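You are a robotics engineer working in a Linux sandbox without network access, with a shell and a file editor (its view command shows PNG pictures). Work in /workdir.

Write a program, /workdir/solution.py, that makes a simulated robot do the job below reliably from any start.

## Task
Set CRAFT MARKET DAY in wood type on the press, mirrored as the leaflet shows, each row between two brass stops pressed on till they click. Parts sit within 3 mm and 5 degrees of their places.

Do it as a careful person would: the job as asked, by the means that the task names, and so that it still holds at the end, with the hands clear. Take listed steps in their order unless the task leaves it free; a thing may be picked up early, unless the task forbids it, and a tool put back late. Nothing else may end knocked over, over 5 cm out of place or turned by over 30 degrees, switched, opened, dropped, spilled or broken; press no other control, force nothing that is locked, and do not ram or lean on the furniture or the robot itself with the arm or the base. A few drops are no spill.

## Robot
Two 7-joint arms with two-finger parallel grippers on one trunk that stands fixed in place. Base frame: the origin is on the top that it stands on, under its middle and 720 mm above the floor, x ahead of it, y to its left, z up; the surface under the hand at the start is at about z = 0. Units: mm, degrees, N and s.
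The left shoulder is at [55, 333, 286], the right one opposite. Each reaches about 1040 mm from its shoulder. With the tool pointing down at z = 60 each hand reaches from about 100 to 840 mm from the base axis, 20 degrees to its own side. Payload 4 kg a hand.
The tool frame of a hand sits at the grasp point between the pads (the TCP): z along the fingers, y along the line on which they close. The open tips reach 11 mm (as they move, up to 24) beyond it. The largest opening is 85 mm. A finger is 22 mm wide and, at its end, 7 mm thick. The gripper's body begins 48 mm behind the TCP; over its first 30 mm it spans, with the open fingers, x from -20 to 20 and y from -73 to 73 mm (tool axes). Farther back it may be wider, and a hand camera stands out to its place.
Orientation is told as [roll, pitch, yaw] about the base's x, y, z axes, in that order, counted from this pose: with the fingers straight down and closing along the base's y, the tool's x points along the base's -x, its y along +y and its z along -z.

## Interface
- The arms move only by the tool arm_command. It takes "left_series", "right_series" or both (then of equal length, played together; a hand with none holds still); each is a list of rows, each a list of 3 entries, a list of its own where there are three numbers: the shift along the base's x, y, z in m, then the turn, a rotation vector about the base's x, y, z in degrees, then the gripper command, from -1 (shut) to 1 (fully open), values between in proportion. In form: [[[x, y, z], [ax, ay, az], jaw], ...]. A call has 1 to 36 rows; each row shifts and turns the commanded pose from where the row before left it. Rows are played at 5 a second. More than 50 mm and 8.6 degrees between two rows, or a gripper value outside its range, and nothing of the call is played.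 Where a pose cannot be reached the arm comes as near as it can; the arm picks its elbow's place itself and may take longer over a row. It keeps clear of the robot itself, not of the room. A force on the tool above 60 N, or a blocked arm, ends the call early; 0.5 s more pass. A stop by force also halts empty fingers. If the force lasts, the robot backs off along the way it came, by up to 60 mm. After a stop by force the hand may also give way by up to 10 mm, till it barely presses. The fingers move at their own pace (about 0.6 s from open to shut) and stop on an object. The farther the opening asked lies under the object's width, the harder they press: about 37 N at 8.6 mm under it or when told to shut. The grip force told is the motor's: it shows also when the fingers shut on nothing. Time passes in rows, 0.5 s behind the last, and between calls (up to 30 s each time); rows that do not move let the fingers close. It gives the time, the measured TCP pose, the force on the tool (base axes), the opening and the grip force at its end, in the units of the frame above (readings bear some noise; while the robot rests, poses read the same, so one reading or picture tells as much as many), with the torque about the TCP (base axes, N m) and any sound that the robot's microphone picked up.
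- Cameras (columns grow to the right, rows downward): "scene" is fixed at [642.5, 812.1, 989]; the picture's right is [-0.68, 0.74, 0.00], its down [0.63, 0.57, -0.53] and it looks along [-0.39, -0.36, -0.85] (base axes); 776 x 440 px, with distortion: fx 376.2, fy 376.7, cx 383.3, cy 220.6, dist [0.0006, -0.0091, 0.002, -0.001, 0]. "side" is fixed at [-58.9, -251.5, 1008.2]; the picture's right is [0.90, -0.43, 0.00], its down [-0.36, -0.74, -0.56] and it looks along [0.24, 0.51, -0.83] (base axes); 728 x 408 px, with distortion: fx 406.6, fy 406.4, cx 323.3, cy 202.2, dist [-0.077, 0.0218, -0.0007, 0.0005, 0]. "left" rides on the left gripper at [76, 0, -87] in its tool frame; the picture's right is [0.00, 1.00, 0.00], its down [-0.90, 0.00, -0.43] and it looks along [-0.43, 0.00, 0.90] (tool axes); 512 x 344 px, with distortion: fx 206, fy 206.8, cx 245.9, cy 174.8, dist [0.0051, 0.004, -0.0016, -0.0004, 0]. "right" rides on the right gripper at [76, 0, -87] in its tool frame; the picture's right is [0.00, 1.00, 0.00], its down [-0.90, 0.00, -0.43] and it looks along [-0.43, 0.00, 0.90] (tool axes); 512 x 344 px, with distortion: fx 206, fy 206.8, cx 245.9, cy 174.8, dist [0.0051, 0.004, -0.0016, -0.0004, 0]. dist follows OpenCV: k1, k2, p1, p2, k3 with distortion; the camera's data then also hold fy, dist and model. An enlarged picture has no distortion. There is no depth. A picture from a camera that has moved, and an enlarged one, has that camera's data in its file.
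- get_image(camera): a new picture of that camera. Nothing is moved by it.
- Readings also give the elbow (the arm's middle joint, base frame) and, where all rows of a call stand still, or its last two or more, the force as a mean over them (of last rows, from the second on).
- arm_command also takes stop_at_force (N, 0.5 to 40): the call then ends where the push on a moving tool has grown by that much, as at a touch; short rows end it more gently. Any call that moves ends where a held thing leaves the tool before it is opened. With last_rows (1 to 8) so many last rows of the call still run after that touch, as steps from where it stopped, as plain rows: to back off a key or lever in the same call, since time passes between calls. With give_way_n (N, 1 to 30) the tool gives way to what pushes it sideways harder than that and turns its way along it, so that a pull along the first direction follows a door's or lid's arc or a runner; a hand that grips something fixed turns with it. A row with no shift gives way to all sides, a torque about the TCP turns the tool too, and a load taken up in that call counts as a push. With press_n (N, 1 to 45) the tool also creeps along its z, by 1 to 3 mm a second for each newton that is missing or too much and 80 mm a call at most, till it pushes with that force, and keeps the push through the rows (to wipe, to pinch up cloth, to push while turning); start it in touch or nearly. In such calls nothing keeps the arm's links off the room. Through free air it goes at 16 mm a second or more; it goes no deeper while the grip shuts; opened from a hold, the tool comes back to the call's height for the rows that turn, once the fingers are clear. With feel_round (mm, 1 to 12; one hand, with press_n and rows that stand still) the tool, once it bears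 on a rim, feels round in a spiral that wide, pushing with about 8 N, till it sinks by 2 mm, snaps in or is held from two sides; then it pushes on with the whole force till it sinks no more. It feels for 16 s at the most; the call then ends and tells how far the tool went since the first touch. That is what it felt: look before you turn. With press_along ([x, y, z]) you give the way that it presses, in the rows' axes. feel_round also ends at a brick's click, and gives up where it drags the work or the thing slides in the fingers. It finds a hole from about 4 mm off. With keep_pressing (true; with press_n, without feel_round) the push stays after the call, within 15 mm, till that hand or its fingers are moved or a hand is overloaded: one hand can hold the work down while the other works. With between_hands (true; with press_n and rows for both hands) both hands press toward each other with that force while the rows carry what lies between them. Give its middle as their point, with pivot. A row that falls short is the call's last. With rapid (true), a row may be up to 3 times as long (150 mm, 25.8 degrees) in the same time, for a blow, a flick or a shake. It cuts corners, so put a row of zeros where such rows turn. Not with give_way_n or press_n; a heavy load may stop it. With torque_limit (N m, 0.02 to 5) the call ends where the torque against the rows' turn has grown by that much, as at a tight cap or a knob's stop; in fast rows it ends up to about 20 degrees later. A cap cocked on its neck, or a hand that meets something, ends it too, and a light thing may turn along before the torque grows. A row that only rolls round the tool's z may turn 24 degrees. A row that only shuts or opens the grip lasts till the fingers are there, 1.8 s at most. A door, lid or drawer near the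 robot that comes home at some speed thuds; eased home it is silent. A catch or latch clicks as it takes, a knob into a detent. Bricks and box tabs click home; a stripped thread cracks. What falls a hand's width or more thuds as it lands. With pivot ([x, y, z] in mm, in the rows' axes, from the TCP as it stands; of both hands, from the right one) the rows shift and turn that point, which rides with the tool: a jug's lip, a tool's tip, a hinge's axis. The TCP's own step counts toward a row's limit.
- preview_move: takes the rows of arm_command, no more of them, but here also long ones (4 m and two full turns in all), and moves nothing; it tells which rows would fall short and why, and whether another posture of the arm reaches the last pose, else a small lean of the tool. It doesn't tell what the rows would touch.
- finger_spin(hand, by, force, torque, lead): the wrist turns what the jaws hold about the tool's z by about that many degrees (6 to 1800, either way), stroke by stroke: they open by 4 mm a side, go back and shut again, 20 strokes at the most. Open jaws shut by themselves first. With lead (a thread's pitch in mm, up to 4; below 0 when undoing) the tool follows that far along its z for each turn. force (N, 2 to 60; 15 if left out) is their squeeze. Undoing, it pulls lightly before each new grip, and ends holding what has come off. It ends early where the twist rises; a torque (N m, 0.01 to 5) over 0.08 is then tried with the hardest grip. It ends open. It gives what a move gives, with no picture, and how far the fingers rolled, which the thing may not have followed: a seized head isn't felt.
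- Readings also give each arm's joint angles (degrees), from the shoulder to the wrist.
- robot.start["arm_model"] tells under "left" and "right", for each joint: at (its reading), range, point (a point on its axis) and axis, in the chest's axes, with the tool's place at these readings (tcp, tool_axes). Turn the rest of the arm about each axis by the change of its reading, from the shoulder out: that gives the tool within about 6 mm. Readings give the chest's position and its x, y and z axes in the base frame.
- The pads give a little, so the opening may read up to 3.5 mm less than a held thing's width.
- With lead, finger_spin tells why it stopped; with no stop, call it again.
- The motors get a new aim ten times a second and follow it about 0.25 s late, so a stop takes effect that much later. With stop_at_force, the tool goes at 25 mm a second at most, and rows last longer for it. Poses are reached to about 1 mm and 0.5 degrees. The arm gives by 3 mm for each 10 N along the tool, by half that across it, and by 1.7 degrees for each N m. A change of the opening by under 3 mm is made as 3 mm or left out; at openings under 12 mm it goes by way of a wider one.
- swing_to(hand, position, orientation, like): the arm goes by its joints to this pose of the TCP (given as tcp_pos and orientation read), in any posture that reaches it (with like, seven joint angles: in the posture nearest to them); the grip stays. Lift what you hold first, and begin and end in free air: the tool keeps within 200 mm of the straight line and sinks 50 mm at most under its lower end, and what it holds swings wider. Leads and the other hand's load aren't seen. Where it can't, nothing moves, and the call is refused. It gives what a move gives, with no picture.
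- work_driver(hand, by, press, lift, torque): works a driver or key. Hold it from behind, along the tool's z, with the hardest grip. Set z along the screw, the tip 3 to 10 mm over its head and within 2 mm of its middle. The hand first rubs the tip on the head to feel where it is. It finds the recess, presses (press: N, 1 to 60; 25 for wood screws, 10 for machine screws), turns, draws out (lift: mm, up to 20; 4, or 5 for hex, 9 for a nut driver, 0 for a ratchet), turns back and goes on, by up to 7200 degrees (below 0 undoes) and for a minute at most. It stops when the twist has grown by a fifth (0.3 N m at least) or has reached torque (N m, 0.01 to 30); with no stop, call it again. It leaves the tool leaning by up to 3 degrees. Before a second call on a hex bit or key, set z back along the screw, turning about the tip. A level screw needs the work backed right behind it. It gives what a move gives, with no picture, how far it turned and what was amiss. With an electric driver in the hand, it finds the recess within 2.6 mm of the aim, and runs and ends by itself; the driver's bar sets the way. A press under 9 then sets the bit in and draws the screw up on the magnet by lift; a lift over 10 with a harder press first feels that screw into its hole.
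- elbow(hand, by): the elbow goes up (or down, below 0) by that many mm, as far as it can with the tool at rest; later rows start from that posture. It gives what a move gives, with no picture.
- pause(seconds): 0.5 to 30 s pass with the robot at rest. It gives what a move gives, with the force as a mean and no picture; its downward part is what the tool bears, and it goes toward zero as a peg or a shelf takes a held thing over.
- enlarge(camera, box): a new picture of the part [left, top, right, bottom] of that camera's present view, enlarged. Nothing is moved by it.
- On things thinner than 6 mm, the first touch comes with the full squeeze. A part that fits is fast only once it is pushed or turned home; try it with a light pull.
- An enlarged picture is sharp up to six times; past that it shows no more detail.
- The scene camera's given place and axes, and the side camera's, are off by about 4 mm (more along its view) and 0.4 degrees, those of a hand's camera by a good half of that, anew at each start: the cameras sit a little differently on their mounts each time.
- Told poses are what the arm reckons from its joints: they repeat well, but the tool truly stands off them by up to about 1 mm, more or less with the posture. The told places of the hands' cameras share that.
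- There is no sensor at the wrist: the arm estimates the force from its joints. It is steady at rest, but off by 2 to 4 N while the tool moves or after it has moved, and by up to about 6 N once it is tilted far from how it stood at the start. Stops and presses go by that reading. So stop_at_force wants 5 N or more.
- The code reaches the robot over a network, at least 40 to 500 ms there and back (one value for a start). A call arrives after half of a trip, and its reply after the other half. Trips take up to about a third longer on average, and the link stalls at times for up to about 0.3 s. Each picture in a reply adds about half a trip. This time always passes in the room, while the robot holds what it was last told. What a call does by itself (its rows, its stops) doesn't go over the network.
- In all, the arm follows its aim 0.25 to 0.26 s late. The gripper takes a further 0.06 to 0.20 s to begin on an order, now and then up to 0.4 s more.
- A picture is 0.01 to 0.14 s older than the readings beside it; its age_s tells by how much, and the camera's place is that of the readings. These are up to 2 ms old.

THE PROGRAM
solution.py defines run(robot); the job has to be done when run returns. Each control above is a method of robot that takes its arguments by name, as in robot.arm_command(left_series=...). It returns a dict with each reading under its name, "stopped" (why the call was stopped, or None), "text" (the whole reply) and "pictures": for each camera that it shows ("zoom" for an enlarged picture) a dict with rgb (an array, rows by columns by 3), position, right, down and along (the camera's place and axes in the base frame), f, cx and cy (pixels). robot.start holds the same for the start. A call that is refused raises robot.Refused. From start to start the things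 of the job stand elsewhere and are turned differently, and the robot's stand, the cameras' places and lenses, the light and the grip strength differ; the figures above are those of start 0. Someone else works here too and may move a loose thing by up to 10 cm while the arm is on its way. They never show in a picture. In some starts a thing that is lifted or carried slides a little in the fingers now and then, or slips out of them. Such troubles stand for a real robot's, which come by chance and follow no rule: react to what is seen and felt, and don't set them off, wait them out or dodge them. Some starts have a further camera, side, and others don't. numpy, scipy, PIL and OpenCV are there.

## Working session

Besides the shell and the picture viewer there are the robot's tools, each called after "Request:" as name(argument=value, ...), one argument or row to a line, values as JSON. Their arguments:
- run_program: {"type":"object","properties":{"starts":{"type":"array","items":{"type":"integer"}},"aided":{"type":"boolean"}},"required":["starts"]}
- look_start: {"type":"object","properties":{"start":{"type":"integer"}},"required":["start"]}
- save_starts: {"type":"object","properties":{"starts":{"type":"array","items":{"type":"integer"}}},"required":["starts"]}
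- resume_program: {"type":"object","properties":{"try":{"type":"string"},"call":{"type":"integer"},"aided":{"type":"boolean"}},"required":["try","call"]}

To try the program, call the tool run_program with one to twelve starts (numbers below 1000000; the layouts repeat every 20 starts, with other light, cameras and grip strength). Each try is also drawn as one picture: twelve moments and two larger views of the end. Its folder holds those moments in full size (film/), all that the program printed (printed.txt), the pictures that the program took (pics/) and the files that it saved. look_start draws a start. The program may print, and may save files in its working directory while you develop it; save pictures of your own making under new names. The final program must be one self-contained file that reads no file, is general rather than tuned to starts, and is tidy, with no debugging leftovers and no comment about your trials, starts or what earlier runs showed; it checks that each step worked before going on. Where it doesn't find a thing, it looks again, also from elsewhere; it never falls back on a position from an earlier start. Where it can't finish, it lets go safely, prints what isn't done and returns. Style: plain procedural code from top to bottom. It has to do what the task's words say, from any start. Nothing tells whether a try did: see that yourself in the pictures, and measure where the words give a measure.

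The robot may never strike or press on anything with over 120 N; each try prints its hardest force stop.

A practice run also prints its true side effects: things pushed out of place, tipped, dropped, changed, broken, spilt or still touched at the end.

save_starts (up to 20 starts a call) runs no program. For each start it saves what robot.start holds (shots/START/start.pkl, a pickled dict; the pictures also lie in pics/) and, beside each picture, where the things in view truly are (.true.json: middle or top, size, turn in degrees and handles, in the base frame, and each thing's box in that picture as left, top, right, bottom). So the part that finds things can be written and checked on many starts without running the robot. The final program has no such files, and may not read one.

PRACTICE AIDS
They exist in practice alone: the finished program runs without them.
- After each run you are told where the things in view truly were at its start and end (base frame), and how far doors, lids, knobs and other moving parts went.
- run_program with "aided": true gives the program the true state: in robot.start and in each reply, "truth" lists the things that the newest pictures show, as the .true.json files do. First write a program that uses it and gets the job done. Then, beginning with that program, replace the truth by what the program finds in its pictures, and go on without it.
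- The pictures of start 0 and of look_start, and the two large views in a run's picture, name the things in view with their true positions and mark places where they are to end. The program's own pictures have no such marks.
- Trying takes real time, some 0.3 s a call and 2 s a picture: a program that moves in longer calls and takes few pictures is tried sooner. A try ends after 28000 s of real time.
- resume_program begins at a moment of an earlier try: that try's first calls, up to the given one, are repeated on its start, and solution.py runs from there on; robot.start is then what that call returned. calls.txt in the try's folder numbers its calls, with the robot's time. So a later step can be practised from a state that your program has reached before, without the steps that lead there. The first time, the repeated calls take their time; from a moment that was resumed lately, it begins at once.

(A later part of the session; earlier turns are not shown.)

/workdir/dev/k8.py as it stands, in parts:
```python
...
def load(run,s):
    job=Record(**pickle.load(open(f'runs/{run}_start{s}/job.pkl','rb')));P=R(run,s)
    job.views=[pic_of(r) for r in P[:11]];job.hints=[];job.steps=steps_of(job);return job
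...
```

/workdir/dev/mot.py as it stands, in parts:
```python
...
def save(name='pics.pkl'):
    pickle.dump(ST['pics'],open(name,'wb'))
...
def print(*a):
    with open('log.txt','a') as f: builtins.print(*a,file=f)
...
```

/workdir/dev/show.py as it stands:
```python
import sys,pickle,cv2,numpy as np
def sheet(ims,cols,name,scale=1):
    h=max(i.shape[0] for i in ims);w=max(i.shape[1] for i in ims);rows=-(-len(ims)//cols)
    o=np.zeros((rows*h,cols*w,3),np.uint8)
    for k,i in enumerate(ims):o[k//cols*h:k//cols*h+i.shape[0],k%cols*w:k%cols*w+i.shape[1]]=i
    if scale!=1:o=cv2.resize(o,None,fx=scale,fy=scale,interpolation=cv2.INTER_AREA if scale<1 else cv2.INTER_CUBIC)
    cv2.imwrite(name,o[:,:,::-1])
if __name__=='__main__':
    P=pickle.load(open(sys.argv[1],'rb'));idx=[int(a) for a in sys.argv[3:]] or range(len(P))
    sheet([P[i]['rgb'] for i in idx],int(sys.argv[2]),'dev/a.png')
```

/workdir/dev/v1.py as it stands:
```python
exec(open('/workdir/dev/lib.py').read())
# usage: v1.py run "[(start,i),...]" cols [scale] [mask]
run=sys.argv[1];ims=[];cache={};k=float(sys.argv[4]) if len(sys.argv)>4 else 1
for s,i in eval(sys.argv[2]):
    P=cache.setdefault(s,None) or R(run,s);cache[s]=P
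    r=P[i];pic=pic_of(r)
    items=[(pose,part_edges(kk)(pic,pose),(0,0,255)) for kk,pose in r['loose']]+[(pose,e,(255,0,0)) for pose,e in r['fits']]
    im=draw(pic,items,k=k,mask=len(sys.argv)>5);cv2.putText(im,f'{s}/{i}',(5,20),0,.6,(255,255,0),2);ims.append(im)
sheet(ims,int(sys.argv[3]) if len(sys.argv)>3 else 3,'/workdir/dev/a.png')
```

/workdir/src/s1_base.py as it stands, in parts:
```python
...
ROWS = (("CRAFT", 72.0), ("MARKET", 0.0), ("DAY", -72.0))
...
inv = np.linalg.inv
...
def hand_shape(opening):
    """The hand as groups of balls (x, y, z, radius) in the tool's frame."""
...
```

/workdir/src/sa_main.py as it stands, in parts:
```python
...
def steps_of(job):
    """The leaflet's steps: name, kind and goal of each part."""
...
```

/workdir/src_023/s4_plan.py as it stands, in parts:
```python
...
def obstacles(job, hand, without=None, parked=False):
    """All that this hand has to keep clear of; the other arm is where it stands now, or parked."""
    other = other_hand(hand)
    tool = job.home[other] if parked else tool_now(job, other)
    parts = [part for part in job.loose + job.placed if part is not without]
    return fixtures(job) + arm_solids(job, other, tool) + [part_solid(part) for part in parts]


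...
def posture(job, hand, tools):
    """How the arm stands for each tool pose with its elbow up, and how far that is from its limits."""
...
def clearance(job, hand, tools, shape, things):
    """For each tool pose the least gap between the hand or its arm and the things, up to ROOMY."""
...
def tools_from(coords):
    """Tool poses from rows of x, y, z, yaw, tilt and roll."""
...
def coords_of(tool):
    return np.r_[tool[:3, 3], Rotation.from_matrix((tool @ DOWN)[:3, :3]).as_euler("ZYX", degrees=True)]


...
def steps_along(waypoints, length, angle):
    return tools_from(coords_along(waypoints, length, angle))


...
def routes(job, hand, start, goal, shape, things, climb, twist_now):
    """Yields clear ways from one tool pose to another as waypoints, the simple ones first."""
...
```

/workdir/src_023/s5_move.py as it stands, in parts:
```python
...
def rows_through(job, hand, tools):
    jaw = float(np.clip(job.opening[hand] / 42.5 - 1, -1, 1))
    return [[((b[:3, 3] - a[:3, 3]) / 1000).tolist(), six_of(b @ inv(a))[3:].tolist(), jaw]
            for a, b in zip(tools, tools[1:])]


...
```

```bash
cd /workdir && awk -F'[][]' '{split($2,a," "); if (a[1]>2257 && a[1]<2700) print}' runs/024_start62/log.txt | grep -v -E "^\S+ +\S+ \S+ +(travel|elbow|fit)" | grep -v -E "    fit|  travel" | cut -c1-190 | head -60; cat runs/024_start62/printed.txt
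```

```text
[2257.7 1741 p209]     held [-0.2  -0.58 -0.99 -0.05 -0.35  0.  ] 0.83
[2257.7 1741 p209]   sight [ 0.32 -0.08  0.    0.15  0.23 -0.17] in hand [ 0.3  -0.67  1.31 -0.08 -0.08 -0.22]
[2260.7 1744 p209]     play right {'stop_at_force': 8} [-3.05  0.25 11.03] [-1.1, -0.7, 1.1] 20.0 []
[2264.8 1748 p209]     play right {'press_n': 9} [0.05 0.44 4.23] [0.3, -1.0, 8.4] 20.0 []
[2267.9 1751 p210]   in_place stop True [0. 0. 0. 0. 0. 0.]
[2273.3 1755 p210]     play right {'press_n': 25} [-8.05 -0.83  7.93] [-2.9, -10.0, 24.9] 0.0 []
[2276.0 1758 p210]     play right {'press_n': 35} [-7.25 -0.93  7.43] [-4.9, -15.8, 34.0] 0.0 ['heard: snap']
[2288.3 1769 p211]  scan [64. 72. 31.] True [] 0 [[399.0, 363.0], [-348.0, -308.0], [-24.0, -396.0], [-82.0, -400.0], [176.0, -365.0], [-340.0, -312.0], [538.0, 188.0], [-290.0, -333.0], [-1
[2288.3 1769 p211]   in_place C True [0.55 0.   0.   0.   0.   0.  ]
[2288.3 1769 p211]   in_place R True [1.07 0.   0.   0.   0.   0.  ]
[2288.3 1769 p211]   in_place A True [ 1.73 -0.    0.    0.    0.    0.  ]
[2288.3 1769 p211]   in_place F True [ 1.47 -0.    0.    0.    0.    0.  ]
[2288.3 1769 p211]   in_place T False [-0.75  0.    0.    0.    0.    0.  ]
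[2291.2 1772 p212]  scan [-66.  72.  31.] True [] 0 [[399.0, 363.0], [-348.0, -308.0], [-24.0, -396.0], [-82.0, -400.0], [176.0, -365.0], [-340.0, -312.0], [538.0, 188.0], [-290.0, -333.0], 
[2291.2 1772 p212]   in_place T True [0.5 0.  0.  0.  0.  0. ]
[2291.2 1772 p212]   in_place M False [0.8 0.  0.  0.  0.  0. ]
[2297.8 1777 p213]  scan [84. -0. 31.] True [] 0 [[399.0, 363.0], [-348.0, -308.0], [-24.0, -396.0], [-82.0, -400.0], [176.0, -365.0], [-340.0, -312.0], [538.0, 188.0], [-290.0, -333.0], [-1
[2297.8 1777 p213]   in_place M True [0.7 0.  0.  0.  0.  0. ]
[2297.8 1777 p213]   in_place A True [1.25 0.   0.   0.   0.   0.  ]
[2297.8 1777 p213]   in_place R True [1.26 0.   0.   0.   0.   0.  ]
[2297.8 1777 p213]   in_place K True [0.69 0.   0.   0.   0.   0.  ]
[2297.8 1778 p213]   in_place E True [0.24 0.   0.   0.   0.   0.  ]
[2297.8 1778 p213]   in_place T False [-0.94 -0.    0.    0.    0.    0.  ]
[2305.9 1784 p214]  scan [-93.   0.  31.] True [] 0 [[-93.0, 49.0], [399.0, 363.0], [-348.0, -308.0], [-24.0, -396.0], [-82.0, -400.0], [176.0, -365.0], [-340.0, -312.0], [538.0, 188.0], [-2
[2305.9 1784 p214]   in_place T True [ 1.3 -0.   0.   0.   0.   0. ]
[2305.9 1784 p214]   in_place D False [0.87 0.   0.   0.   0.   0.  ]
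[2309.1 1787 p215]  scan [ 41. -72.  31.] True [] 0 [[-93.0, 49.0], [399.0, 363.0], [-348.0, -308.0], [-24.0, -396.0], [-82.0, -400.0], [176.0, -365.0], [-340.0, -312.0], [538.0, 188.0], [-2
[2309.1 1788 p215]   in_place D True [0.68 0.   0.   0.   0.   0.  ]
[2309.1 1788 p215]   in_place A True [ 1.11 -0.    0.    0.    0.    0.  ]
[2309.1 1788 p215]   in_place Y False [-0.78  3.14  2.87 -6.07 -0.64 -5.1 ]
[2319.4 1796 p216]  scan [-38. -68.  34.] True [] 0 [[-93.0, 49.0], [399.0, 363.0], [-348.0, -308.0], [-24.0, -396.0], [-82.0, -400.0], [176.0, -365.0], [-340.0, -312.0], [538.0, 188.0], [-2
[2319.4 1797 p216]   in_place Y False [-0.48  4.61  0.46 -2.8   0.31 -4.17]
[2322.7 1800 p217]  scan [-38. -67.  32.] True [] 0 [[-165.0, 73.0], [399.0, 363.0], [-348.0, -308.0], [-24.0, -396.0], [-82.0, -400.0], [176.0, -365.0], [-340.0, -312.0], [538.0, 188.0], [-
[2322.7 1800 p217]   in_place Y False [-0.14  4.75  0.37 -2.04  0.05 -3.58]
[2334.2 1810 p218]  scan [-38. -67.  32.] True [] 0 [[-165.0, 73.0], [399.0, 363.0], [-348.0, -308.0], [-24.0, -396.0], [-82.0, -400.0], [176.0, -365.0], [-340.0, -312.0], [538.0, 188.0], [-
[2334.2 1810 p218]   in_place Y False [-1.22  3.42  1.82 -5.67 -0.59 -5.22]
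[2334.2 1810 p218] ! take_back the Y of DAY
[2339.6 1814 p218] END
Gave up: the Y of DAY is not seen in its place
Not done: the Y of DAY
```

```bash
cd /workdir && python3 dev/v1.py 024 "[(62,207),(62,208),(62,209),(62,213),(62,214),(62,217)]" 3 && ls runs/024_start78/film
```

```text
00_0s.png
01_73s.png
02_169s.png
03_345s.png
04_662s.png
05_910s.png
06_1249s.png
07_1706s.png
08_2328s.png
09_2717s.png
10_3173s.png
11_3683s.png
```

View /workdir/dev/a.png

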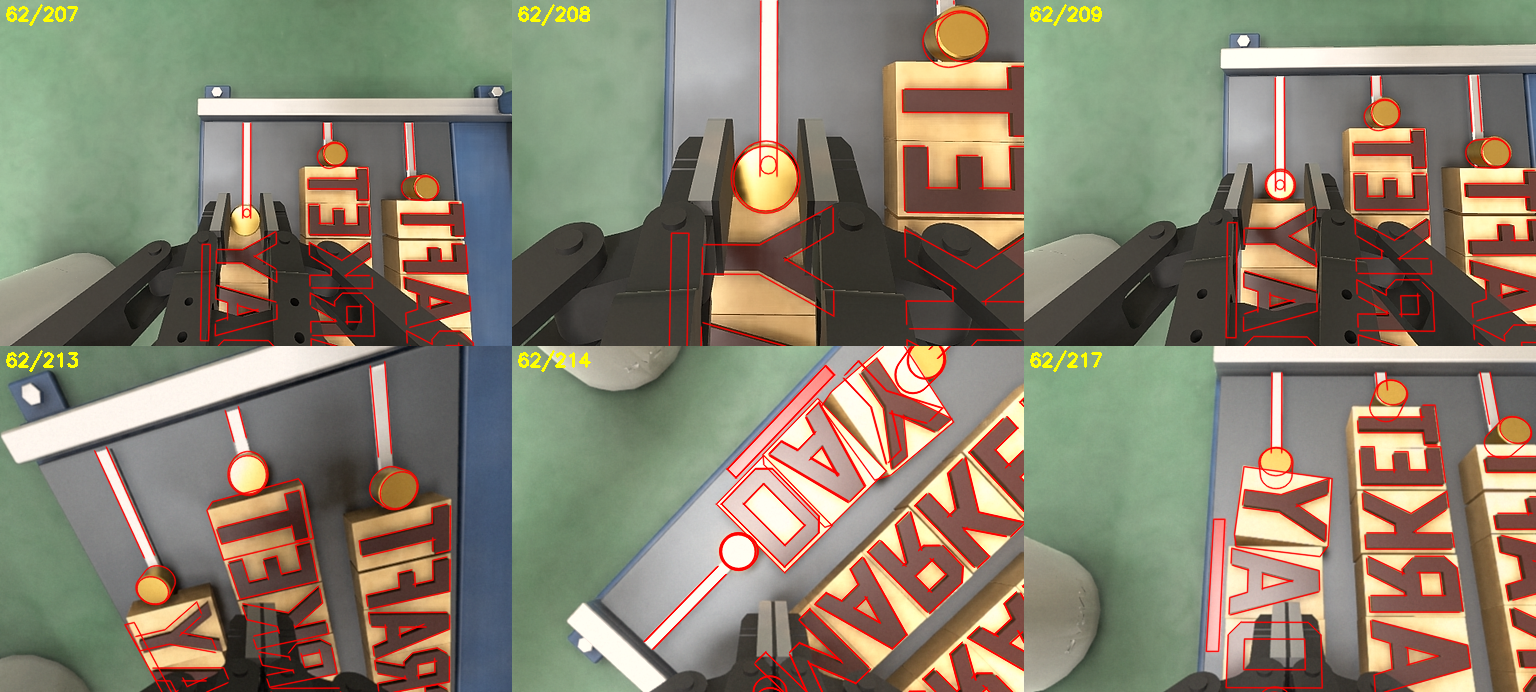

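```bash
cd /workdir && awk -F'[][]' '{split($2,a," "); if (a[1]>2264 && a[1]<2289) print}' runs/024_start62/log.txt | grep -v -E "    fit|in_place" | cut -c1-200 | head; grep -n -E " 22(6[4-9]|7[0-9]|8[0-8])\.[0-9]" runs/024_start62/calls.txt | cut -c1-260 | head -30; grep -h "press_n': [234]5" runs/02[2-4]*/log.txt | awk '{ $1="";$2="";print}' | cut -c1-130 | sort -t'[' -k2 | awk 'NR%4==0' | head -40
```

```text
[2264.8 1748 p209]     play right {'press_n': 9} [0.05 0.44 4.23] [0.3, -1.0, 8.4] 20.0 []
[2270.7 1753 p210]    travel right [-70. -72.  72.  -0.  20.   0.] True [ 80.  62.  12.  51. -20.  49.  24.] 
[2273.3 1755 p210]     play right {'press_n': 25} [-8.05 -0.83  7.93] [-2.9, -10.0, 24.9] 0.0 []
[2276.0 1758 p210]     play right {'press_n': 35} [-7.25 -0.93  7.43] [-4.9, -15.8, 34.0] 0.0 ['heard: snap']
[2284.1 1765 p210]    travel right [ 894.  139.  310. -120.    0.    0.] True [  9.  23.  58.  87. -20.  81.  21.] 
[2288.3 1768 p210]    travel left [ 64.  41. 108. -90.   0.   0.] True [ 28.  17.  24. 134. -13.  31.   5.] 
[2288.3 1769 p211]  scan [64. 72. 31.] True [] 0 [[399.0, 363.0], [-348.0, -308.0], [-24.0, -396.0], [-82.0, -400.0], [176.0, -365.0], [-340.0, -312.0], [538.0, 188.0], [-290.0, -333.0], [-186.0, -369
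1434:1434 2264.8 s arm_command
1435:1435 2266.7 s arm_command
1436:1436 2267.9 s arm_command
1437:1437 2268.0 s enlarge
1438:1438 2269.5 s arm_command
1439:1439 2269.7 s preview_move
1440:1440 2270.7 s arm_command
1441:1441 2273.3 s arm_command
1442:1442 2276.0 s arm_command
1443:1443 2276.8 s arm_command
1444:1444 2277.4 s preview_move
1445:1445 2281.9 s arm_command
1446:1446 2284.1 s arm_command
1447:1447 2284.3 s preview_move
1448:1448 2288.3 s arm_command
1449:1449 2288.4 s enlarge
  132 p18] play right {'press_n': 25} [ 0.14 0.59 10.6 ] [-3.6, -10.3, 24.4] 0.0 ['heard: snap']
  175 p22] play right {'press_n': 25} [ 0.17 0.19 12. ] [-2.3, -7.3, 24.8] 0.0 []
  96 p17] play right {'press_n': 45} [ 0.35 0.57 10.55] [-7.0, -12.9, 45.2] 0.0 ['heard: snap']
  145 p24] play right {'press_n': 25} [ 0.66 0.66 11.25] [-1.7, -10.3, 25.9] 0.0 ['heard: snap']
  582 p87] play left {'press_n': 25} [ 3.65 -0.73 12.12] [-0.1, 0.0, 24.7] 0.0 ['heard: snap']
  p159] play left {'press_n': 25} [ 4.9 -0.66 11.12] [-2.0, 1.4, 26.2] 0.0 ['heard: snap']
  p173] play left {'press_n': 25} [ 8.02 -0.71 10.41] [-2.8, 3.5, 26.0] 0.0 ['heard: snap']
  506 p57] play right {'press_n': 25} [-0.08 1.37 12.86] [-0.5, -8.5, 25.1] 0.0 ['stops so far: 1, the hardest at 62 N']
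  208 p24] play right {'press_n': 25} [-0.3 0.72 6.72] [-1.1, -8.5, 25.1] 0.8 ['stops so far: 1, the hardest at 62 N']
  129 p19] play right {'press_n': 25} [-0.37 1.24 11.48] [-2.7, -8.7, 24.3] 0.0 ['heard: snap']
  260 p24] play right {'press_n': 25} [-0.4 0.72 6.52] [-1.8, -6.3, 24.5] 0.0 ['stops so far: 1, the hardest at 62 N']
  85 p14] play right {'press_n': 25} [-0.53 0.64 11.77] [-3.8, -6.8, 25.3] 0.0 []
  105 p15] play right {'press_n': 25} [-0.67 -0.65 10.97] [-2.1, -6.3, 25.2] 0.0 ['heard: snap']
  147 p19] play left {'press_n': 25} [-0.73 1.34 10.94] [-1.8, 4.4, 26.6] 0.0 ['heard: snap']
  160 p22] play right {'press_n': 35} [-0.87 1.51 10.97] [-2.3, -14.2, 34.5] 0.0 ['heard: snap']
  417 p45] play right {'press_n': 25} [-1.1 1.36 11.1 ] [-1.1, -9.2, 25.9] 0.0 ['heard: snap']
  84 p14] play right {'press_n': 35} [-1.16 1.99 12.31] [-5.4, -15.0, 35.1] 0.0 ['heard: snap']
  111 p17] play right {'press_n': 35} [-1.42 0.5 11.57] [-4.6, -11.1, 35.5] 0.0 ['heard: snap']
  704 p83] play right {'press_n': 25} [-1.48 0.43 11.63] [-1.6, -8.9, 24.8] 0.0 []
  250 p24] play right {'press_n': 25} [-1.6 1.22 6.62] [-2.4, -6.8, 24.9] 0.4 ['stops so far: 1, the hardest at 62 N']
  158 p24] play right {'press_n': 25} [-1.98 0.12 11.48] [-1.1, -8.3, 24.5] 0.0 []
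  136 p20] play right {'press_n': 35} [-2.1 1.06 11.99] [-4.3, -12.1, 35.0] 0.0 ['heard: snap']
  624 p89] play left {'press_n': 25} [-2.28 -0.91 13.42] [-7.1, -2.4, 26.1] 0.0 ['heard: snap']
  418 p42] play left {'press_n': 25} [-3.25 1.07 9.96] [-2.3, 1.4, 26.5] 0.0 ['heard: snap']
  p237] play left {'press_n': 25} [-3.65 0.95 11.15] [-5.8, 6.9, 25.2] 0.0 ['heard: snap']
  p210] play right {'press_n': 35} [-7.25 -0.93 7.43] [-4.9, -15.8, 34.0] 0.0 ['heard: snap']
  132 p21] play right {'press_n': 35} [1.66 1.23 9.07] [-3.5, -10.3, 35.7] 0.0 ['heard: snap']
```

```bash
cd /workdir && cat dev/crop.py | head -30; python3 dev/crop.py 024 "[(62,197,(-38,-72,40)),(62,207,(-38,-72,40)),(62,209,(-38,-72,40)),(62,210,(-38,-72,40)),(62,211,(-38,-72,40)),(62,213,(-38,-72,40))]" 3 60
```

```text
exec(open('/workdir/dev/lib.py').read())
# usage: crop.py run "[(start,i,(x,y,z) base or None),...]" cols half_mm
run=sys.argv[1];ims=[];cache={};half=float(sys.argv[4]) if len(sys.argv)>4 else 30
for s,i,p in eval(sys.argv[2]):
    P=cache.setdefault(s,None) or R(run,s);cache[s]=P
    r=P[i];pic=pic_of(r)
    p=apply(pic.tool,(0,0,15)) if p is None else apply(r['press'],p)
    c=project(pic,np.array(p,float));k=125/(half*pic.focal[0]/norm(pic.pose[:3,3]-p))
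    M=np.array([[k,0,125-k*c[0]],[0,k,125-k*c[1]]]);im=cv2.warpAffine(pic.rgb,M,(250,250),flags=cv2.INTER_CUBIC).clip(0,255).astype(np.uint8)
    cv2.putText(im,f'{s}/{i}',(5,20),0,.6,(255,255,0),2);ims.append(im)
sheet(ims,int(sys.argv[3]),'/workdir/dev/a.png')
```

View /workdir/dev/a.png

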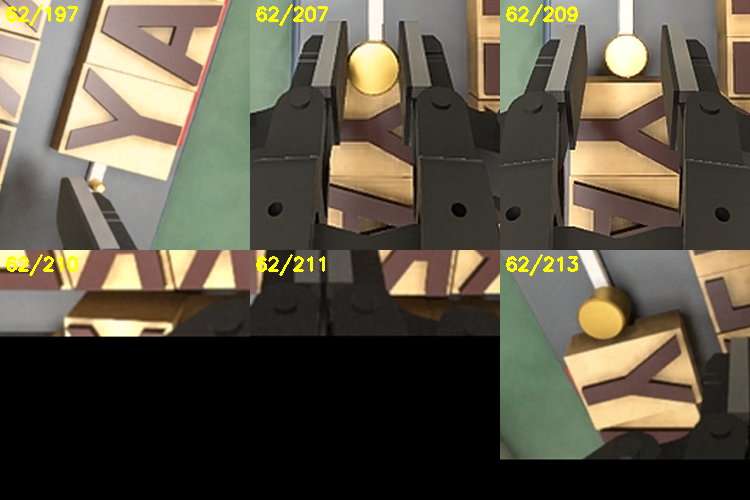

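```bash
cd /workdir && cp solution.py dev/sol_024.py && cat > solution.py <<'EOF'
import numpy as np
def show(robot,tag):
    r=robot.get_image(camera='scene')
    t=r.get('truth')
    for x in t or []:
        s=str(x)
        p=x.get('middle') or x.get('top') or x.get('position')
        if p is not None and abs(p[0]-218)<25 and 360<p[1]<440: print(tag,{k:v for k,v in x.items() if k not in('box','size','handles')})
def run(robot):
    show(robot,'start')
    still=[[[0,0,0],[0,0,0],-1]]*10
    for f in (25,35):
        r=robot.arm_command(right_series=still,press_n=f,press_along=[0,0,-1])
        print(f,r['right_tcp_pos'],r['right_ft_force'],'snap' in r['text'])
        show(robot,'after %d'%f)
    r=robot.arm_command(right_series=[[[0,0,0.025],[0,0,0],-1]])
    show(robot,'up')
EOF
ls runs | tail -3
```

```text
024_start65
024_start73
024_start78
```

Request:
resume_program(
  try="024_start62",
  call=1440,
  aided=true,
)

```text
start 62: the program ran to its end; ended at 2278 s after 7 calls; force stops 0; side effects: wk stop4 is still touched; picture: runs/025_start62/film.png
truly, at the start (base frame, mm): wooden letter c middle [91.0, 731.0, 12.0], turned 137.0 degrees; wooden letter r middle [373.0, -133.0, 12.0], turned -91.0 degrees; wooden letter a middle [360.0, 608.0, 12.0], turned -83.0 degrees; wooden letter f middle [235.0, -93.0, 12.0], turned -119.0 degrees; wooden letter t middle [92.0, 614.0, 12.0], turned -70.0 degrees; wooden letter m middle [119.0, 52.0, 12.0], turned -90.0 degrees; wooden letter a middle [319.0, 799.0, 12.0], turned -103.0 degrees; wooden letter r middle [258.0, 1.0, 12.0], turned -25.0 degrees; wooden letter k middle [296.0, 715.0, 12.0], turned -125.0 degrees; wooden letter e middle [369.0, -9.0, 12.0], turned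 -58.0 degrees; wooden letter t middle [268.0, 635.0, 12.0], turned -90.0 degrees; wooden letter d middle [408.0, 117.0, 12.0], turned -70.0 degrees; wooden letter a middle [194.0, 76.0, 12.0], turned -107.0 degrees; wooden letter y middle [193.0, 624.0, 12.0], turned -57.0 degrees; brass stop middle [136.0, 146.0, 7.0], turned -147.0 degrees; brass stop middle [260.0, 117.0, 7.0], turned -83.0 degrees
truly, at the end (base frame, mm): wooden letter c middle [362.0, 285.0, 32.0], turned -90.0 degrees; wooden letter r middle [290.0, 344.0, 32.0], turned -90.0 degrees; wooden letter a middle [362.0, 353.0, 32.0], turned -90.0 degrees; wooden letter f middle [362.0, 386.0, 32.0], turned -90.0 degrees; wooden letter t middle [362.0, 414.0, 32.0], turned -90.0 degrees; wooden letter m middle [290.0, 266.0, 32.0], turned -90.0 degrees; wooden letter a middle [218.0, 346.0, 32.0], turned -90.0 degrees; wooden letter r middle [362.0, 317.0, 32.0], turned -90.0 degrees; wooden letter k middle [290.0, 380.0, 32.0], turned -90.0 degrees; wooden letter e middle [290.0, 413.0, 32.0], turned -90.0 degrees; wooden letter t middle [290.0, 441.0, 32.0], turned -90.0 degrees; wooden letter d middle [218.0, 309.0, 32.0], turned -90.0 degrees; wooden letter a middle [290.0, 308.0, 32.0], turned -90.0 degrees; wooden letter y middle [218.0, 386.0, 32.0], turned -90.0 degrees; brass stop middle [362.0, 260.0, 32.0], turned 108.0 degrees; brass stop middle [290.0, 233.0, 32.0], turned 20.0 degrees
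25 [217.1, 421.2, 66.0] [-3.0, -11.9, 25.2] False
35 [217.1, 420.6, 65.5] [-4.3, -17.5, 35.3] True
```

```bash
cd /workdir && cat > solution.py <<'EOF'
def run(robot):
    r=robot.get_image(camera='scene')
    print([ (x.get('name'),x.get('middle'),x.get('turn')) for x in r.get('truth',[]) if 'letter y' in str(x)])
    print(robot.start.get('text','')[:600])
EOF
```

```text
(no output)
```

Request:
resume_program(
  try="024_start62",
  call=1446,
  aided=true,
)

```text
start 62: the program ran to its end; ended at 2284 s after 1 calls; force stops 0; side effects: none; picture: runs/026_start62/film.png
truly, at the start (base frame, mm): wooden letter c middle [91.0, 731.0, 12.0], turned 137.0 degrees; wooden letter r middle [373.0, -133.0, 12.0], turned -91.0 degrees; wooden letter a middle [360.0, 608.0, 12.0], turned -83.0 degrees; wooden letter f middle [235.0, -93.0, 12.0], turned -119.0 degrees; wooden letter t middle [92.0, 614.0, 12.0], turned -70.0 degrees; wooden letter m middle [119.0, 52.0, 12.0], turned -90.0 degrees; wooden letter a middle [319.0, 799.0, 12.0], turned -103.0 degrees; wooden letter r middle [258.0, 1.0, 12.0], turned -25.0 degrees; wooden letter k middle [296.0, 715.0, 12.0], turned -125.0 degrees; wooden letter e middle [369.0, -9.0, 12.0], turned -58.0 degrees; wooden letter t middle [268.0, 635.0, 12.0], turned -90.0 degrees; wooden letter d middle [408.0, 117.0, 12.0], turned -70.0 degrees; wooden letter a middle [194.0, 76.0, 12.0], turned -107.0 degrees; wooden letter y middle [193.0, 624.0, 12.0], turned -57.0 degrees; brass stop middle [136.0, 146.0, 7.0], turned -147.0 degrees; brass stop middle [260.0, 117.0, 7.0], turned -83.0 degrees
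truly, at the end (base frame, mm): wooden letter c middle [362.0, 285.0, 32.0], turned -90.0 degrees; wooden letter r middle [290.0, 344.0, 32.0], turned -90.0 degrees; wooden letter a middle [362.0, 353.0, 32.0], turned -90.0 degrees; wooden letter f middle [362.0, 386.0, 32.0], turned -90.0 degrees; wooden letter t middle [362.0, 414.0, 32.0], turned -90.0 degrees; wooden letter m middle [290.0, 266.0, 32.0], turned -90.0 degrees; wooden letter a middle [218.0, 346.0, 32.0], turned -90.0 degrees; wooden letter r middle [362.0, 317.0, 32.0], turned -90.0 degrees; wooden letter k middle [290.0, 380.0, 32.0], turned -90.0 degrees; wooden letter e middle [290.0, 413.0, 32.0], turned -90.0 degrees; wooden letter t middle [290.0, 441.0, 32.0], turned -90.0 degrees; wooden letter d middle [218.0, 309.0, 32.0], turned -90.0 degrees; wooden letter a middle [290.0, 308.0, 32.0], turned -90.0 degrees; wooden letter y middle [222.0, 388.0, 36.0], turned -94.0 degrees; brass stop middle [362.0, 260.0, 32.0], turned 108.0 degrees; brass stop middle [290.0, 233.0, 32.0], turned 20.0 degrees
[('wooden letter y', None, None)]
clock: 2284.1
left_tcp_pos: [208.0, 734.7, 311.1]
left_orientation: [0.3, -0.1, -110.1]
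left_ft_force: [1.9, 0.6, -2.7]
left_moment: [0.05, 0.13, -0.12]
left_gripper_width: 0.0
left_grasp_force: 29.7
left_joint angles: [-31.9, 22.7, 56.8, 86.6, -19.4, 81.2, 19.7]
left_elbow: [198.1, 425.1, 672.1]
right_tcp_pos: [433.3, -546.7, 307.8]
right_orientation: [-0.2, 0.0, 150.4]
right_ft_force: [-0.1, 1.6, 0.8]
right_moment: [-0.26, 0.03, 0.02]
right_gripper_width: 0.0
right_grasp_force: 29.5
right_joint angles: [8.9, 23.4, 58.5, 87.0, -20.3, 80.9, 21.1]
right_elbow: [232.0, -312.1, 670.1]
right joint
```

```bash
cd /workdir && cat dev/lib.py | head -30; sed -n 1,22p dev/k8.py
```

```text
import sys,pickle,glob,time,json
sys.path.insert(0,'/workdir/dev')
from show import sheet
for f in sorted(glob.glob('/workdir/src/s*.py')): exec(compile(open(f).read(),f,'exec'))
np.set_printoptions(precision=2,suppress=True,linewidth=170)
L=lambda r:pickle.load(open(glob.glob(f'/workdir/runs/{r}*/pics.pkl')[0],'rb'))
CAM0=np.eye(4);CAM0[:3,:3]=np.array([[0,1,0],[-0.9033,0,-0.429],[-0.429,0,0.9033]]).T;CAM0[:3,3]=76,0,-87
def draw(pic,items,k=1,mask=True):
    im=np.clip(pic.rgb,0,255).astype(np.uint8)
    if mask: im[pic.free==0]=im[pic.free==0]//2+np.uint8([60,0,60])
    im=cv2.resize(im,None,fx=k,fy=k,interpolation=cv2.INTER_CUBIC)
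    for pose,e,col in items:
        uv=(project(pic,apply(pose,e[:,:6].reshape(-1,2,3)))+.5)*k-.5
        for a,b in uv:
            if abs(a).max()<9000 and abs(b).max()<9000: cv2.line(im,tuple(np.int32(a*8)),tuple(np.int32(b*8)),col,1,cv2.LINE_AA,3)
    return im
def R(run,start): return pickle.load(open(glob.glob(f'/workdir/runs/{run}_start{start}/pics.pkl')[0],'rb'))
def pic_of(r,mask=True):
    p=picture_from(r['shot'],r['mount'],r['balance']);p.tool=p.told@inv(CAMERA)
    return cover(p,[apply(p.tool,b) for b in gripper_blocks(r['opening'])]) if mask else p
def scatter(x,y,c,title,size=380):
    im=np.full((size,size,3),255,np.uint8);x,y=np.array(x),np.array(y);lo=np.array([x.min(),y.min()]);hi=np.array([x.max(),y.max()])
    f=lambda p:(int(30+(p[0]-lo[0])/(hi[0]-lo[0])*(size-40)),int(size-25-(p[1]-lo[1])/(hi[1]-lo[1])*(size-50)))
    for k in (0,1):
        step=10**np.floor(np.log10((hi[k]-lo[k])/2.5));step*=2 if (hi[k]-lo[k])/step>11 else 1
        for v in np.arange(np.ceil(lo[k]/step)*step,hi[k],step):
            a,b=(f((v,lo[1])),f((v,hi[1]))) if k==0 else (f((lo[0],v)),f((hi[0],v)))
            cv2.line(im,a,b,(220,220,220));cv2.putText(im,f'{round(v,3):g}',(a[0]-10,a[1]+15) if k==0 else (0,a[1]+4),0,.35,(0,0,0))
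    for p,cc in zip(zip(x,y),c): cv2.circle(im,f(p),2,[(0,0,255),(255,0,0),(0,160,0)][int(cc)],-1)
    cv2.putText(im,title,(35,14),0,.45,(0,0,0));return im
# chains of rescue plans for random stray poses
import os;os.environ['OMP_NUM_THREADS']='1'
exec(open('/workdir/dev/lib.py').read())
import multiprocessing as mp
cv2.setNumThreads(1)
def load(run,s):
    job=Record(**pickle.load(open(f'runs/{run}_start{s}/job.pkl','rb')));P=R(run,s)
    job.views=[pic_of(r) for r in P[:11]];job.hints=[];job.steps=steps_of(job);return job
def work(a):
    run,s,seed=a;job=load(run,s);rng=np.random.default_rng(seed);out=[];loose0=list(job.loose)
    for trial in range(int(sys.argv[1])):
        n=rng.integers(0,20);job.loose=list(loose0);job.placed=[]
        for k,st in enumerate(job.steps[:n+1]):
            part=[p for p in job.loose if p.kind==st.kind][0];job.loose=[p for p in job.loose if p is not part]
            if k<n: job.placed.append(Record(**vars(st),pose=st.goal))
        kind=st.kind
        side=[turn(y=90),turn(y=180),turn()][rng.integers(3)] if kind==STOP else [turn(),turn(y=90),turn(y=-90),turn(y=180),turn(x=90)][rng.integers(5)]
        for _ in range(200):
            u=min(rng.uniform(0,1.5),1);p=part.pose[:2,3]*(1-u)+u*st.goal[:2,3]+rng.normal(size=2)*(45 if kind==STOP else 20)
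            q=apply(inv(job.press),(*p,0));z=20 if abs(q[0])<172 and -118<q[1]<215 else 0
            pose=shift(*p,z)@turn(z=rng.uniform(0,360))@resting(kind,side)
            pts=apply(pose,skin_of(kind)[0])
```

```bash
cd /workdir && cat > dev/m1.py <<'EOF'
exec(open('/workdir/dev/lib.py').read())
job=Record(**pickle.load(open('runs/024_start62/job.pkl','rb')));job.steps=steps_of(job);job.loose=[]
job.placed=[Record(**vars(s),pose=s.goal) for s in job.steps]
job.now.update({'left_tcp_pos':[208.0,734.7,311.1],'left_orientation':[0.3,-0.1,-110.1]})
start=job.press@tools_from([(-70,-72,92,0,20,0)])[0]
print(coords_of(start),coords_of(job.home['right']),posture(job,'right',start[None]))
things=obstacles(job,'right')
for tw in (4,):
  for way in itertools.islice(routes(job,'right',start,job.home['right'],hand_shape(0),things,250.,(-20+24)*job.twist_sign['right']),1):
    print(way)
    T=steps_along(way,45,8);print(len(T))
    for t,g in list(zip(T,clearance(job,'right',T,hand_shape(0),things)))[:8]: print(coords_of(inv(job.press)@t).round(),g.round(1))
    np.save('dev/way.npy',T)
    job.opening={'right':0};pickle.dump(rows_through(job,'right',T),open('dev/rows.pkl','wb'))
EOF
python3 dev/m1.py
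```

```text
[217.55 418.84  92.   -89.78  20.     0.  ] [ 432.36 -544.72  310.    150.      0.      0.  ] namespace(wrist=array([[217.96, 312.82, 383.3 ]]), elbow=array([[147.62,  26.76, 492.01]]), bearing=array([76.19]), twist=array([-10.99]), stretch=array([64.19]), winding=array([167.01]))
[[ 217.55  418.84   92.    270.22   20.      0.  ]
 [ 367.08 -258.81  237.16  164.87   -7.8     0.  ]
 [ 432.36 -544.72  310.    150.      0.      0.  ]]
24
[-70. -72.  92.  -0.  20.   0.] 10.0
[-28. -63. 101.  -7.  18.   0.] 10.0
[ 15. -54. 110. -13.  17.   0.] 10.0
[ 57. -44. 119. -20.  15.  -0.] 10.0
[100. -35. 128. -26.  13.  -0.] 10.0
[142. -26. 137. -33.  11.   0.] 10.0
[184. -17. 146. -40.  10.   0.] 10.0
[227.  -8. 156. -46.   8.   0.] 10.0
```

```bash
cd /workdir && python3 - <<'EOF'
import pickle
rows=pickle.load(open('dev/rows.pkl','rb'))
src='''ROWS=%r
def run(robot):
    r=robot.arm_command(right_series=[[[0,0,0.03],[0,0,0],-1]]*2)
    for part in (ROWS[:18],ROWS[18:]):
        r=robot.arm_command(right_series=part)
        print(r['clock'],r['right_tcp_pos'],r['stopped'])
    robot.pause(seconds=3)
'''%rows
open('solution.py','w').write(src)
EOF
```

```text
(no output)
```

Request:
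resume_program(
  try="024_start62",
  call=1443,
)

```text
start 62: the program ran to its end; ended at 2288 s after 4 calls; force stops 0; side effects: none; picture: runs/027_start62/film.png
truly, at the start (base frame, mm): wooden letter c middle [91.0, 731.0, 12.0], turned 137.0 degrees; wooden letter r middle [373.0, -133.0, 12.0], turned -91.0 degrees; wooden letter a middle [360.0, 608.0, 12.0], turned -83.0 degrees; wooden letter f middle [235.0, -93.0, 12.0], turned -119.0 degrees; wooden letter t middle [92.0, 614.0, 12.0], turned -70.0 degrees; wooden letter m middle [119.0, 52.0, 12.0], turned -90.0 degrees; wooden letter a middle [319.0, 799.0, 12.0], turned -103.0 degrees; wooden letter r middle [258.0, 1.0, 12.0], turned -25.0 degrees; wooden letter k middle [296.0, 715.0, 12.0], turned -125.0 degrees; wooden letter e middle [369.0, -9.0, 12.0], turned -58.0 degrees; wooden letter t middle [268.0, 635.0, 12.0], turned -90.0 degrees; wooden letter d middle [408.0, 117.0, 12.0], turned -70.0 degrees; wooden letter a middle [194.0, 76.0, 12.0], turned -107.0 degrees; wooden letter y middle [193.0, 624.0, 12.0], turned -57.0 degrees; brass stop middle [136.0, 146.0, 7.0], turned -147.0 degrees; brass stop middle [260.0, 117.0, 7.0], turned -83.0 degrees
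truly, at the end (base frame, mm): wooden letter c middle [362.0, 285.0, 32.0], turned -90.0 degrees; wooden letter r middle [290.0, 344.0, 32.0], turned -90.0 degrees; wooden letter a middle [362.0, 353.0, 32.0], turned -90.0 degrees; wooden letter f middle [362.0, 386.0, 32.0], turned -90.0 degrees; wooden letter t middle [362.0, 414.0, 32.0], turned -90.0 degrees; wooden letter m middle [290.0, 266.0, 32.0], turned -90.0 degrees; wooden letter a middle [218.0, 346.0, 32.0], turned -90.0 degrees; wooden letter r middle [362.0, 317.0, 32.0], turned -90.0 degrees; wooden letter k middle [290.0, 380.0, 32.0], turned -90.0 degrees; wooden letter e middle [290.0, 413.0, 32.0], turned -90.0 degrees; wooden letter t middle [290.0, 441.0, 32.0], turned -90.0 degrees; wooden letter d middle [218.0, 309.0, 32.0], turned -90.0 degrees; wooden letter a middle [290.0, 308.0, 32.0], turned -90.0 degrees; wooden letter y middle [218.0, 386.0, 32.0], turned -90.0 degrees; brass stop middle [362.0, 260.0, 32.0], turned 108.0 degrees; brass stop middle [290.0, 233.0, 32.0], turned 20.0 degrees
2282.8 [385.0, -341.6, 290.3] None
2284.5 [431.3, -546.7, 342.0] None
```

```bash
cd /workdir && python3 - <<'EOF'
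import pickle
rows=pickle.load(open('dev/rows.pkl','rb'))
src='''ROWS=%r
import numpy as np
def y(robot):
    r=robot.get_image(camera='scene')
    return [[v for k,v in x.items() if k not in('name','size','box','handles')][:3] for x in r.get('truth',[]) if 'letter y' in str(x)]
def up(robot,h):
    return robot.arm_command(right_series=[[[0,0,h/3000],[0,0,0],-1]]*3)
def run(robot):
    back=[[[-v/2 for v in a],[-v/2 for v in b],j] for a,b,j in ROWS[:6][::-1] for _ in (0,1)]
    p0=np.array(robot.start['right_tcp_pos']);print(p0,robot.start['right_joint angles'],robot.start['right_elbow'])
    first=y(robot);print(first)
    for h in (20,10,5,0,-5,-10):
        r=up(robot,h) if h else robot.pause(seconds=0.5);a=r['right_tcp_pos'];e=r['right_elbow']
        r=robot.arm_command(right_series=ROWS[:6]);now=y(robot)
        print(h,a,e,r['right_tcp_pos'],r['right_elbow'],r['stopped'],now)
        if now!=first: break
        up(robot,40);robot.arm_command(right_series=back);r=up(robot,-40-h)
        robot.arm_command(right_series=[[list((p0-r['right_tcp_pos'])/1000),[0,0,0],-1]])
'''%rows
open('solution.py','w').write(src)
EOF
```

```text
(no output)
```

Request:
resume_program(
  try="024_start62",
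  call=1443,
  aided=true,
)

```text
start 62: the program ran to its end; ended at 2338 s after 43 calls; force stops 0; side effects: wk stop4 is still touched; picture: runs/028_start62/film.png
truly, at the start (base frame, mm): wooden letter c middle [91.0, 731.0, 12.0], turned 137.0 degrees; wooden letter r middle [373.0, -133.0, 12.0], turned -91.0 degrees; wooden letter a middle [360.0, 608.0, 12.0], turned -83.0 degrees; wooden letter f middle [235.0, -93.0, 12.0], turned -119.0 degrees; wooden letter t middle [92.0, 614.0, 12.0], turned -70.0 degrees; wooden letter m middle [119.0, 52.0, 12.0], turned -90.0 degrees; wooden letter a middle [319.0, 799.0, 12.0], turned -103.0 degrees; wooden letter r middle [258.0, 1.0, 12.0], turned -25.0 degrees; wooden letter k middle [296.0, 715.0, 12.0], turned -125.0 degrees; wooden letter e middle [369.0, -9.0, 12.0], turned -58.0 degrees; wooden letter t middle [268.0, 635.0, 12.0], turned -90.0 degrees; wooden letter d middle [408.0, 117.0, 12.0], turned -70.0 degrees; wooden letter a middle [194.0, 76.0, 12.0], turned -107.0 degrees; wooden letter y middle [193.0, 624.0, 12.0], turned -57.0 degrees; brass stop middle [136.0, 146.0, 7.0], turned -147.0 degrees; brass stop middle [260.0, 117.0, 7.0], turned -83.0 degrees
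truly, at the end (base frame, mm): wooden letter c middle [362.0, 285.0, 32.0], turned -90.0 degrees; wooden letter r middle [290.0, 344.0, 32.0], turned -90.0 degrees; wooden letter a middle [362.0, 353.0, 32.0], turned -90.0 degrees; wooden letter f middle [362.0, 386.0, 32.0], turned -90.0 degrees; wooden letter t middle [362.0, 414.0, 32.0], turned -90.0 degrees; wooden letter m middle [290.0, 266.0, 32.0], turned -90.0 degrees; wooden letter a middle [218.0, 346.0, 32.0], turned -90.0 degrees; wooden letter r middle [362.0, 317.0, 32.0], turned -90.0 degrees; wooden letter k middle [290.0, 380.0, 32.0], turned -90.0 degrees; wooden letter e middle [290.0, 413.0, 32.0], turned -90.0 degrees; wooden letter t middle [290.0, 441.0, 32.0], turned -90.0 degrees; wooden letter d middle [218.0, 309.0, 32.0], turned -90.0 degrees; wooden letter a middle [290.0, 308.0, 32.0], turned -90.0 degrees; wooden letter y middle [218.0, 386.0, 32.0], turned -90.0 degrees; brass stop middle [362.0, 260.0, 32.0], turned 108.0 degrees; brass stop middle [290.0, 233.0, 32.0], turned 20.0 degrees
[217.3 418.8  65.7] [80.3, 62.8, 11.1, 50.3, -18.8, 49.5, 23.3] [129.0, 37.9, 477.1]
[[[218.0, 386.0, 32.0], -90.0, 0]]
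20 [217.6, 417.7, 84.3] [127.9, 33.9, 485.9] [273.2, 162.8, 138.8] [90.0, -82.9, 624.8] None [[[218.0, 386.0, 32.0], -90.0, 0]]
10 [217.4, 418.2, 74.9] [131.0, 36.0, 481.0] [273.0, 164.4, 129.4] [87.1, -74.0, 619.0] None [[[218.0, 386.0, 32.0], -90.0, 0]]
5 [217.2, 418.8, 70.0] [126.1, 38.1, 479.0] [272.8, 164.4, 125.0] [88.1, -72.9, 618.1] None [[[218.0, 386.0, 32.0], -90.0, 0]]
0 [217.6, 419.3, 65.6] [126.0, 39.9, 475.0] [273.0, 164.0, 120.5] [83.9, -69.0, 615.0] None [[[218.0, 386.0, 32.0], -90.0, 0]]
-5 [217.6, 418.8, 65.4] [122.8, 40.1, 476.0] [273.2, 164.2, 115.0] [84.0, -65.8, 613.2] None [[[218.0, 386.0, 32.0], -90.0, 0]]
-10 [217.0, 418.8, 65.4] [122.2, 40.0, 476.0] [272.9, 163.8, 110.0] [82.8, -62.7, 611.0] None [[[218.0, 386.0, 32.0], -90.0, 0]]
```

```bash
cd /workdir && cat > solution.py <<'EOF'
def say(tag,r): print(tag,r['clock'],r['right_tcp_pos'],r['right_orientation'],r['right_ft_force'],[l[:200] for l in r['text'].split('\n') if not l.startswith(('left','right','clock','chest'))])
def run(robot):
    still=[[[0,0,0],[0,0,0],-1]]
    say('start',robot.start)
    for f in (25,35):
        say(f,robot.arm_command(right_series=still*10,press_n=f,press_along=[0,0,-1]))
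    for k in range(3): say('up',robot.arm_command(right_series=[[[0,0,0.025],[0,0,0],-1]]))
    say('down',robot.arm_command(right_series=[[[0,0,-0.02],[0,0,0],-1]]*2))
    for f in (25,45):
        say(f,robot.arm_command(right_series=still*10,press_n=f,press_along=[0,0,-1]))
    say('pause',robot.pause(seconds=0.5))
    say('still',robot.arm_command(right_series=still))
    for k in range(5): say('up',robot.arm_command(right_series=[[[0,0,0.01],[0,0,0],-1]]))
EOF
```

```text
(no output)
```

Request:
resume_program(
  try="024_start62",
  call=1440,
  aided=true,
)

```text
start 62: the program ran to its end; ended at 2293 s after 15 calls; force stops 0; side effects: none; picture: runs/029_start62/film.png
truly, at the start (base frame, mm): wooden letter c middle [91.0, 731.0, 12.0], turned 137.0 degrees; wooden letter r middle [373.0, -133.0, 12.0], turned -91.0 degrees; wooden letter a middle [360.0, 608.0, 12.0], turned -83.0 degrees; wooden letter f middle [235.0, -93.0, 12.0], turned -119.0 degrees; wooden letter t middle [92.0, 614.0, 12.0], turned -70.0 degrees; wooden letter m middle [119.0, 52.0, 12.0], turned -90.0 degrees; wooden letter a middle [319.0, 799.0, 12.0], turned -103.0 degrees; wooden letter r middle [258.0, 1.0, 12.0], turned -25.0 degrees; wooden letter k middle [296.0, 715.0, 12.0], turned -125.0 degrees; wooden letter e middle [369.0, -9.0, 12.0], turned -58.0 degrees; wooden letter t middle [268.0, 635.0, 12.0], turned -90.0 degrees; wooden letter d middle [408.0, 117.0, 12.0], turned -70.0 degrees; wooden letter a middle [194.0, 76.0, 12.0], turned -107.0 degrees; wooden letter y middle [193.0, 624.0, 12.0], turned -57.0 degrees; brass stop middle [136.0, 146.0, 7.0], turned -147.0 degrees; brass stop middle [260.0, 117.0, 7.0], turned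 -83.0 degrees
truly, at the end (base frame, mm): wooden letter c middle [362.0, 285.0, 32.0], turned -90.0 degrees; wooden letter r middle [290.0, 344.0, 32.0], turned -90.0 degrees; wooden letter a middle [362.0, 353.0, 32.0], turned -90.0 degrees; wooden letter f middle [362.0, 386.0, 32.0], turned -90.0 degrees; wooden letter t middle [362.0, 414.0, 32.0], turned -90.0 degrees; wooden letter m middle [290.0, 266.0, 32.0], turned -90.0 degrees; wooden letter a middle [218.0, 346.0, 32.0], turned -90.0 degrees; wooden letter r middle [362.0, 317.0, 32.0], turned -90.0 degrees; wooden letter k middle [290.0, 380.0, 32.0], turned -90.0 degrees; wooden letter e middle [290.0, 413.0, 32.0], turned -90.0 degrees; wooden letter t middle [290.0, 441.0, 32.0], turned -90.0 degrees; wooden letter d middle [218.0, 309.0, 32.0], turned -90.0 degrees; wooden letter a middle [290.0, 308.0, 32.0], turned -90.0 degrees; wooden letter y middle [218.0, 386.0, 32.0], turned -90.0 degrees; brass stop middle [362.0, 260.0, 32.0], turned 108.0 degrees; brass stop middle [290.0, 233.0, 32.0], turned 20.0 degrees
start 2270.7 [217.5, 419.3, 72.0] [0.2, 20.1, -89.9] [0.4, -0.6, 1.4] []
25 2273.3 [217.2, 421.7, 66.0] [0.2, 20.8, -89.9] [-2.5, -11.0, 25.3] []
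35 2276.0 [217.2, 421.1, 65.5] [0.1, 20.7, -89.9] [-5.1, -16.6, 34.8] ['heard: snap']
up 2276.8 [217.3, 419.6, 65.5] [-0.1, 20.2, -90.0] [-2.3, -5.6, 8.8] []
up 2277.7 [217.8, 418.7, 84.6] [0.1, 20.0, -90.0] [-0.6, -0.5, 0.7] []
up 2279.3 [216.9, 418.8, 108.9] [0.2, 20.0, -89.9] [0.1, -0.2, 1.1] []
down 2281.1 [217.2, 419.4, 71.1] [0.2, 20.0, -89.9] [-0.8, -0.5, 1.3] []
25 2283.8 [217.4, 420.1, 65.6] [0.2, 20.2, -89.9] [-2.3, -15.4, 25.8] []
45 2286.4 [217.4, 420.1, 65.5] [0.2, 20.3, -89.9] [-4.3, -26.6, 44.7] []
pause 2287.5 [217.4, 420.1, 65.5] [0.2, 20.3, -89.9] [-4.5, -26.5, 44.6] []
still 2288.4 [217.4, 420.1, 65.5] [0.2, 20.3, -89.9] [-4.2, -26.5, 44.6] []
up 2289.2 [217.4, 420.1, 65.6] [0.3, 20.2, -89.9] [-2.7, -19.1, 34.2] []
up 2290.0 [217.4, 420.1, 65.7] [0.3, 20.3, -89.9] [-0.3, -9.4, 21.5] []
up 2290.9 [217.4, 420.1, 65.8] [0.3, 20.2, -89.9] [1.1, -2.0, 9.5] []
up 2291.9 [217.3, 420.0, 68.9] [0.2, 20.0, -89.9] [0.2, 0.0, 0.0] []
up 2292.7 [217.7, 419.7, 77.7] [0.2, 19.9, -89.9] [-0.2, -0.2, 0.7] []
```

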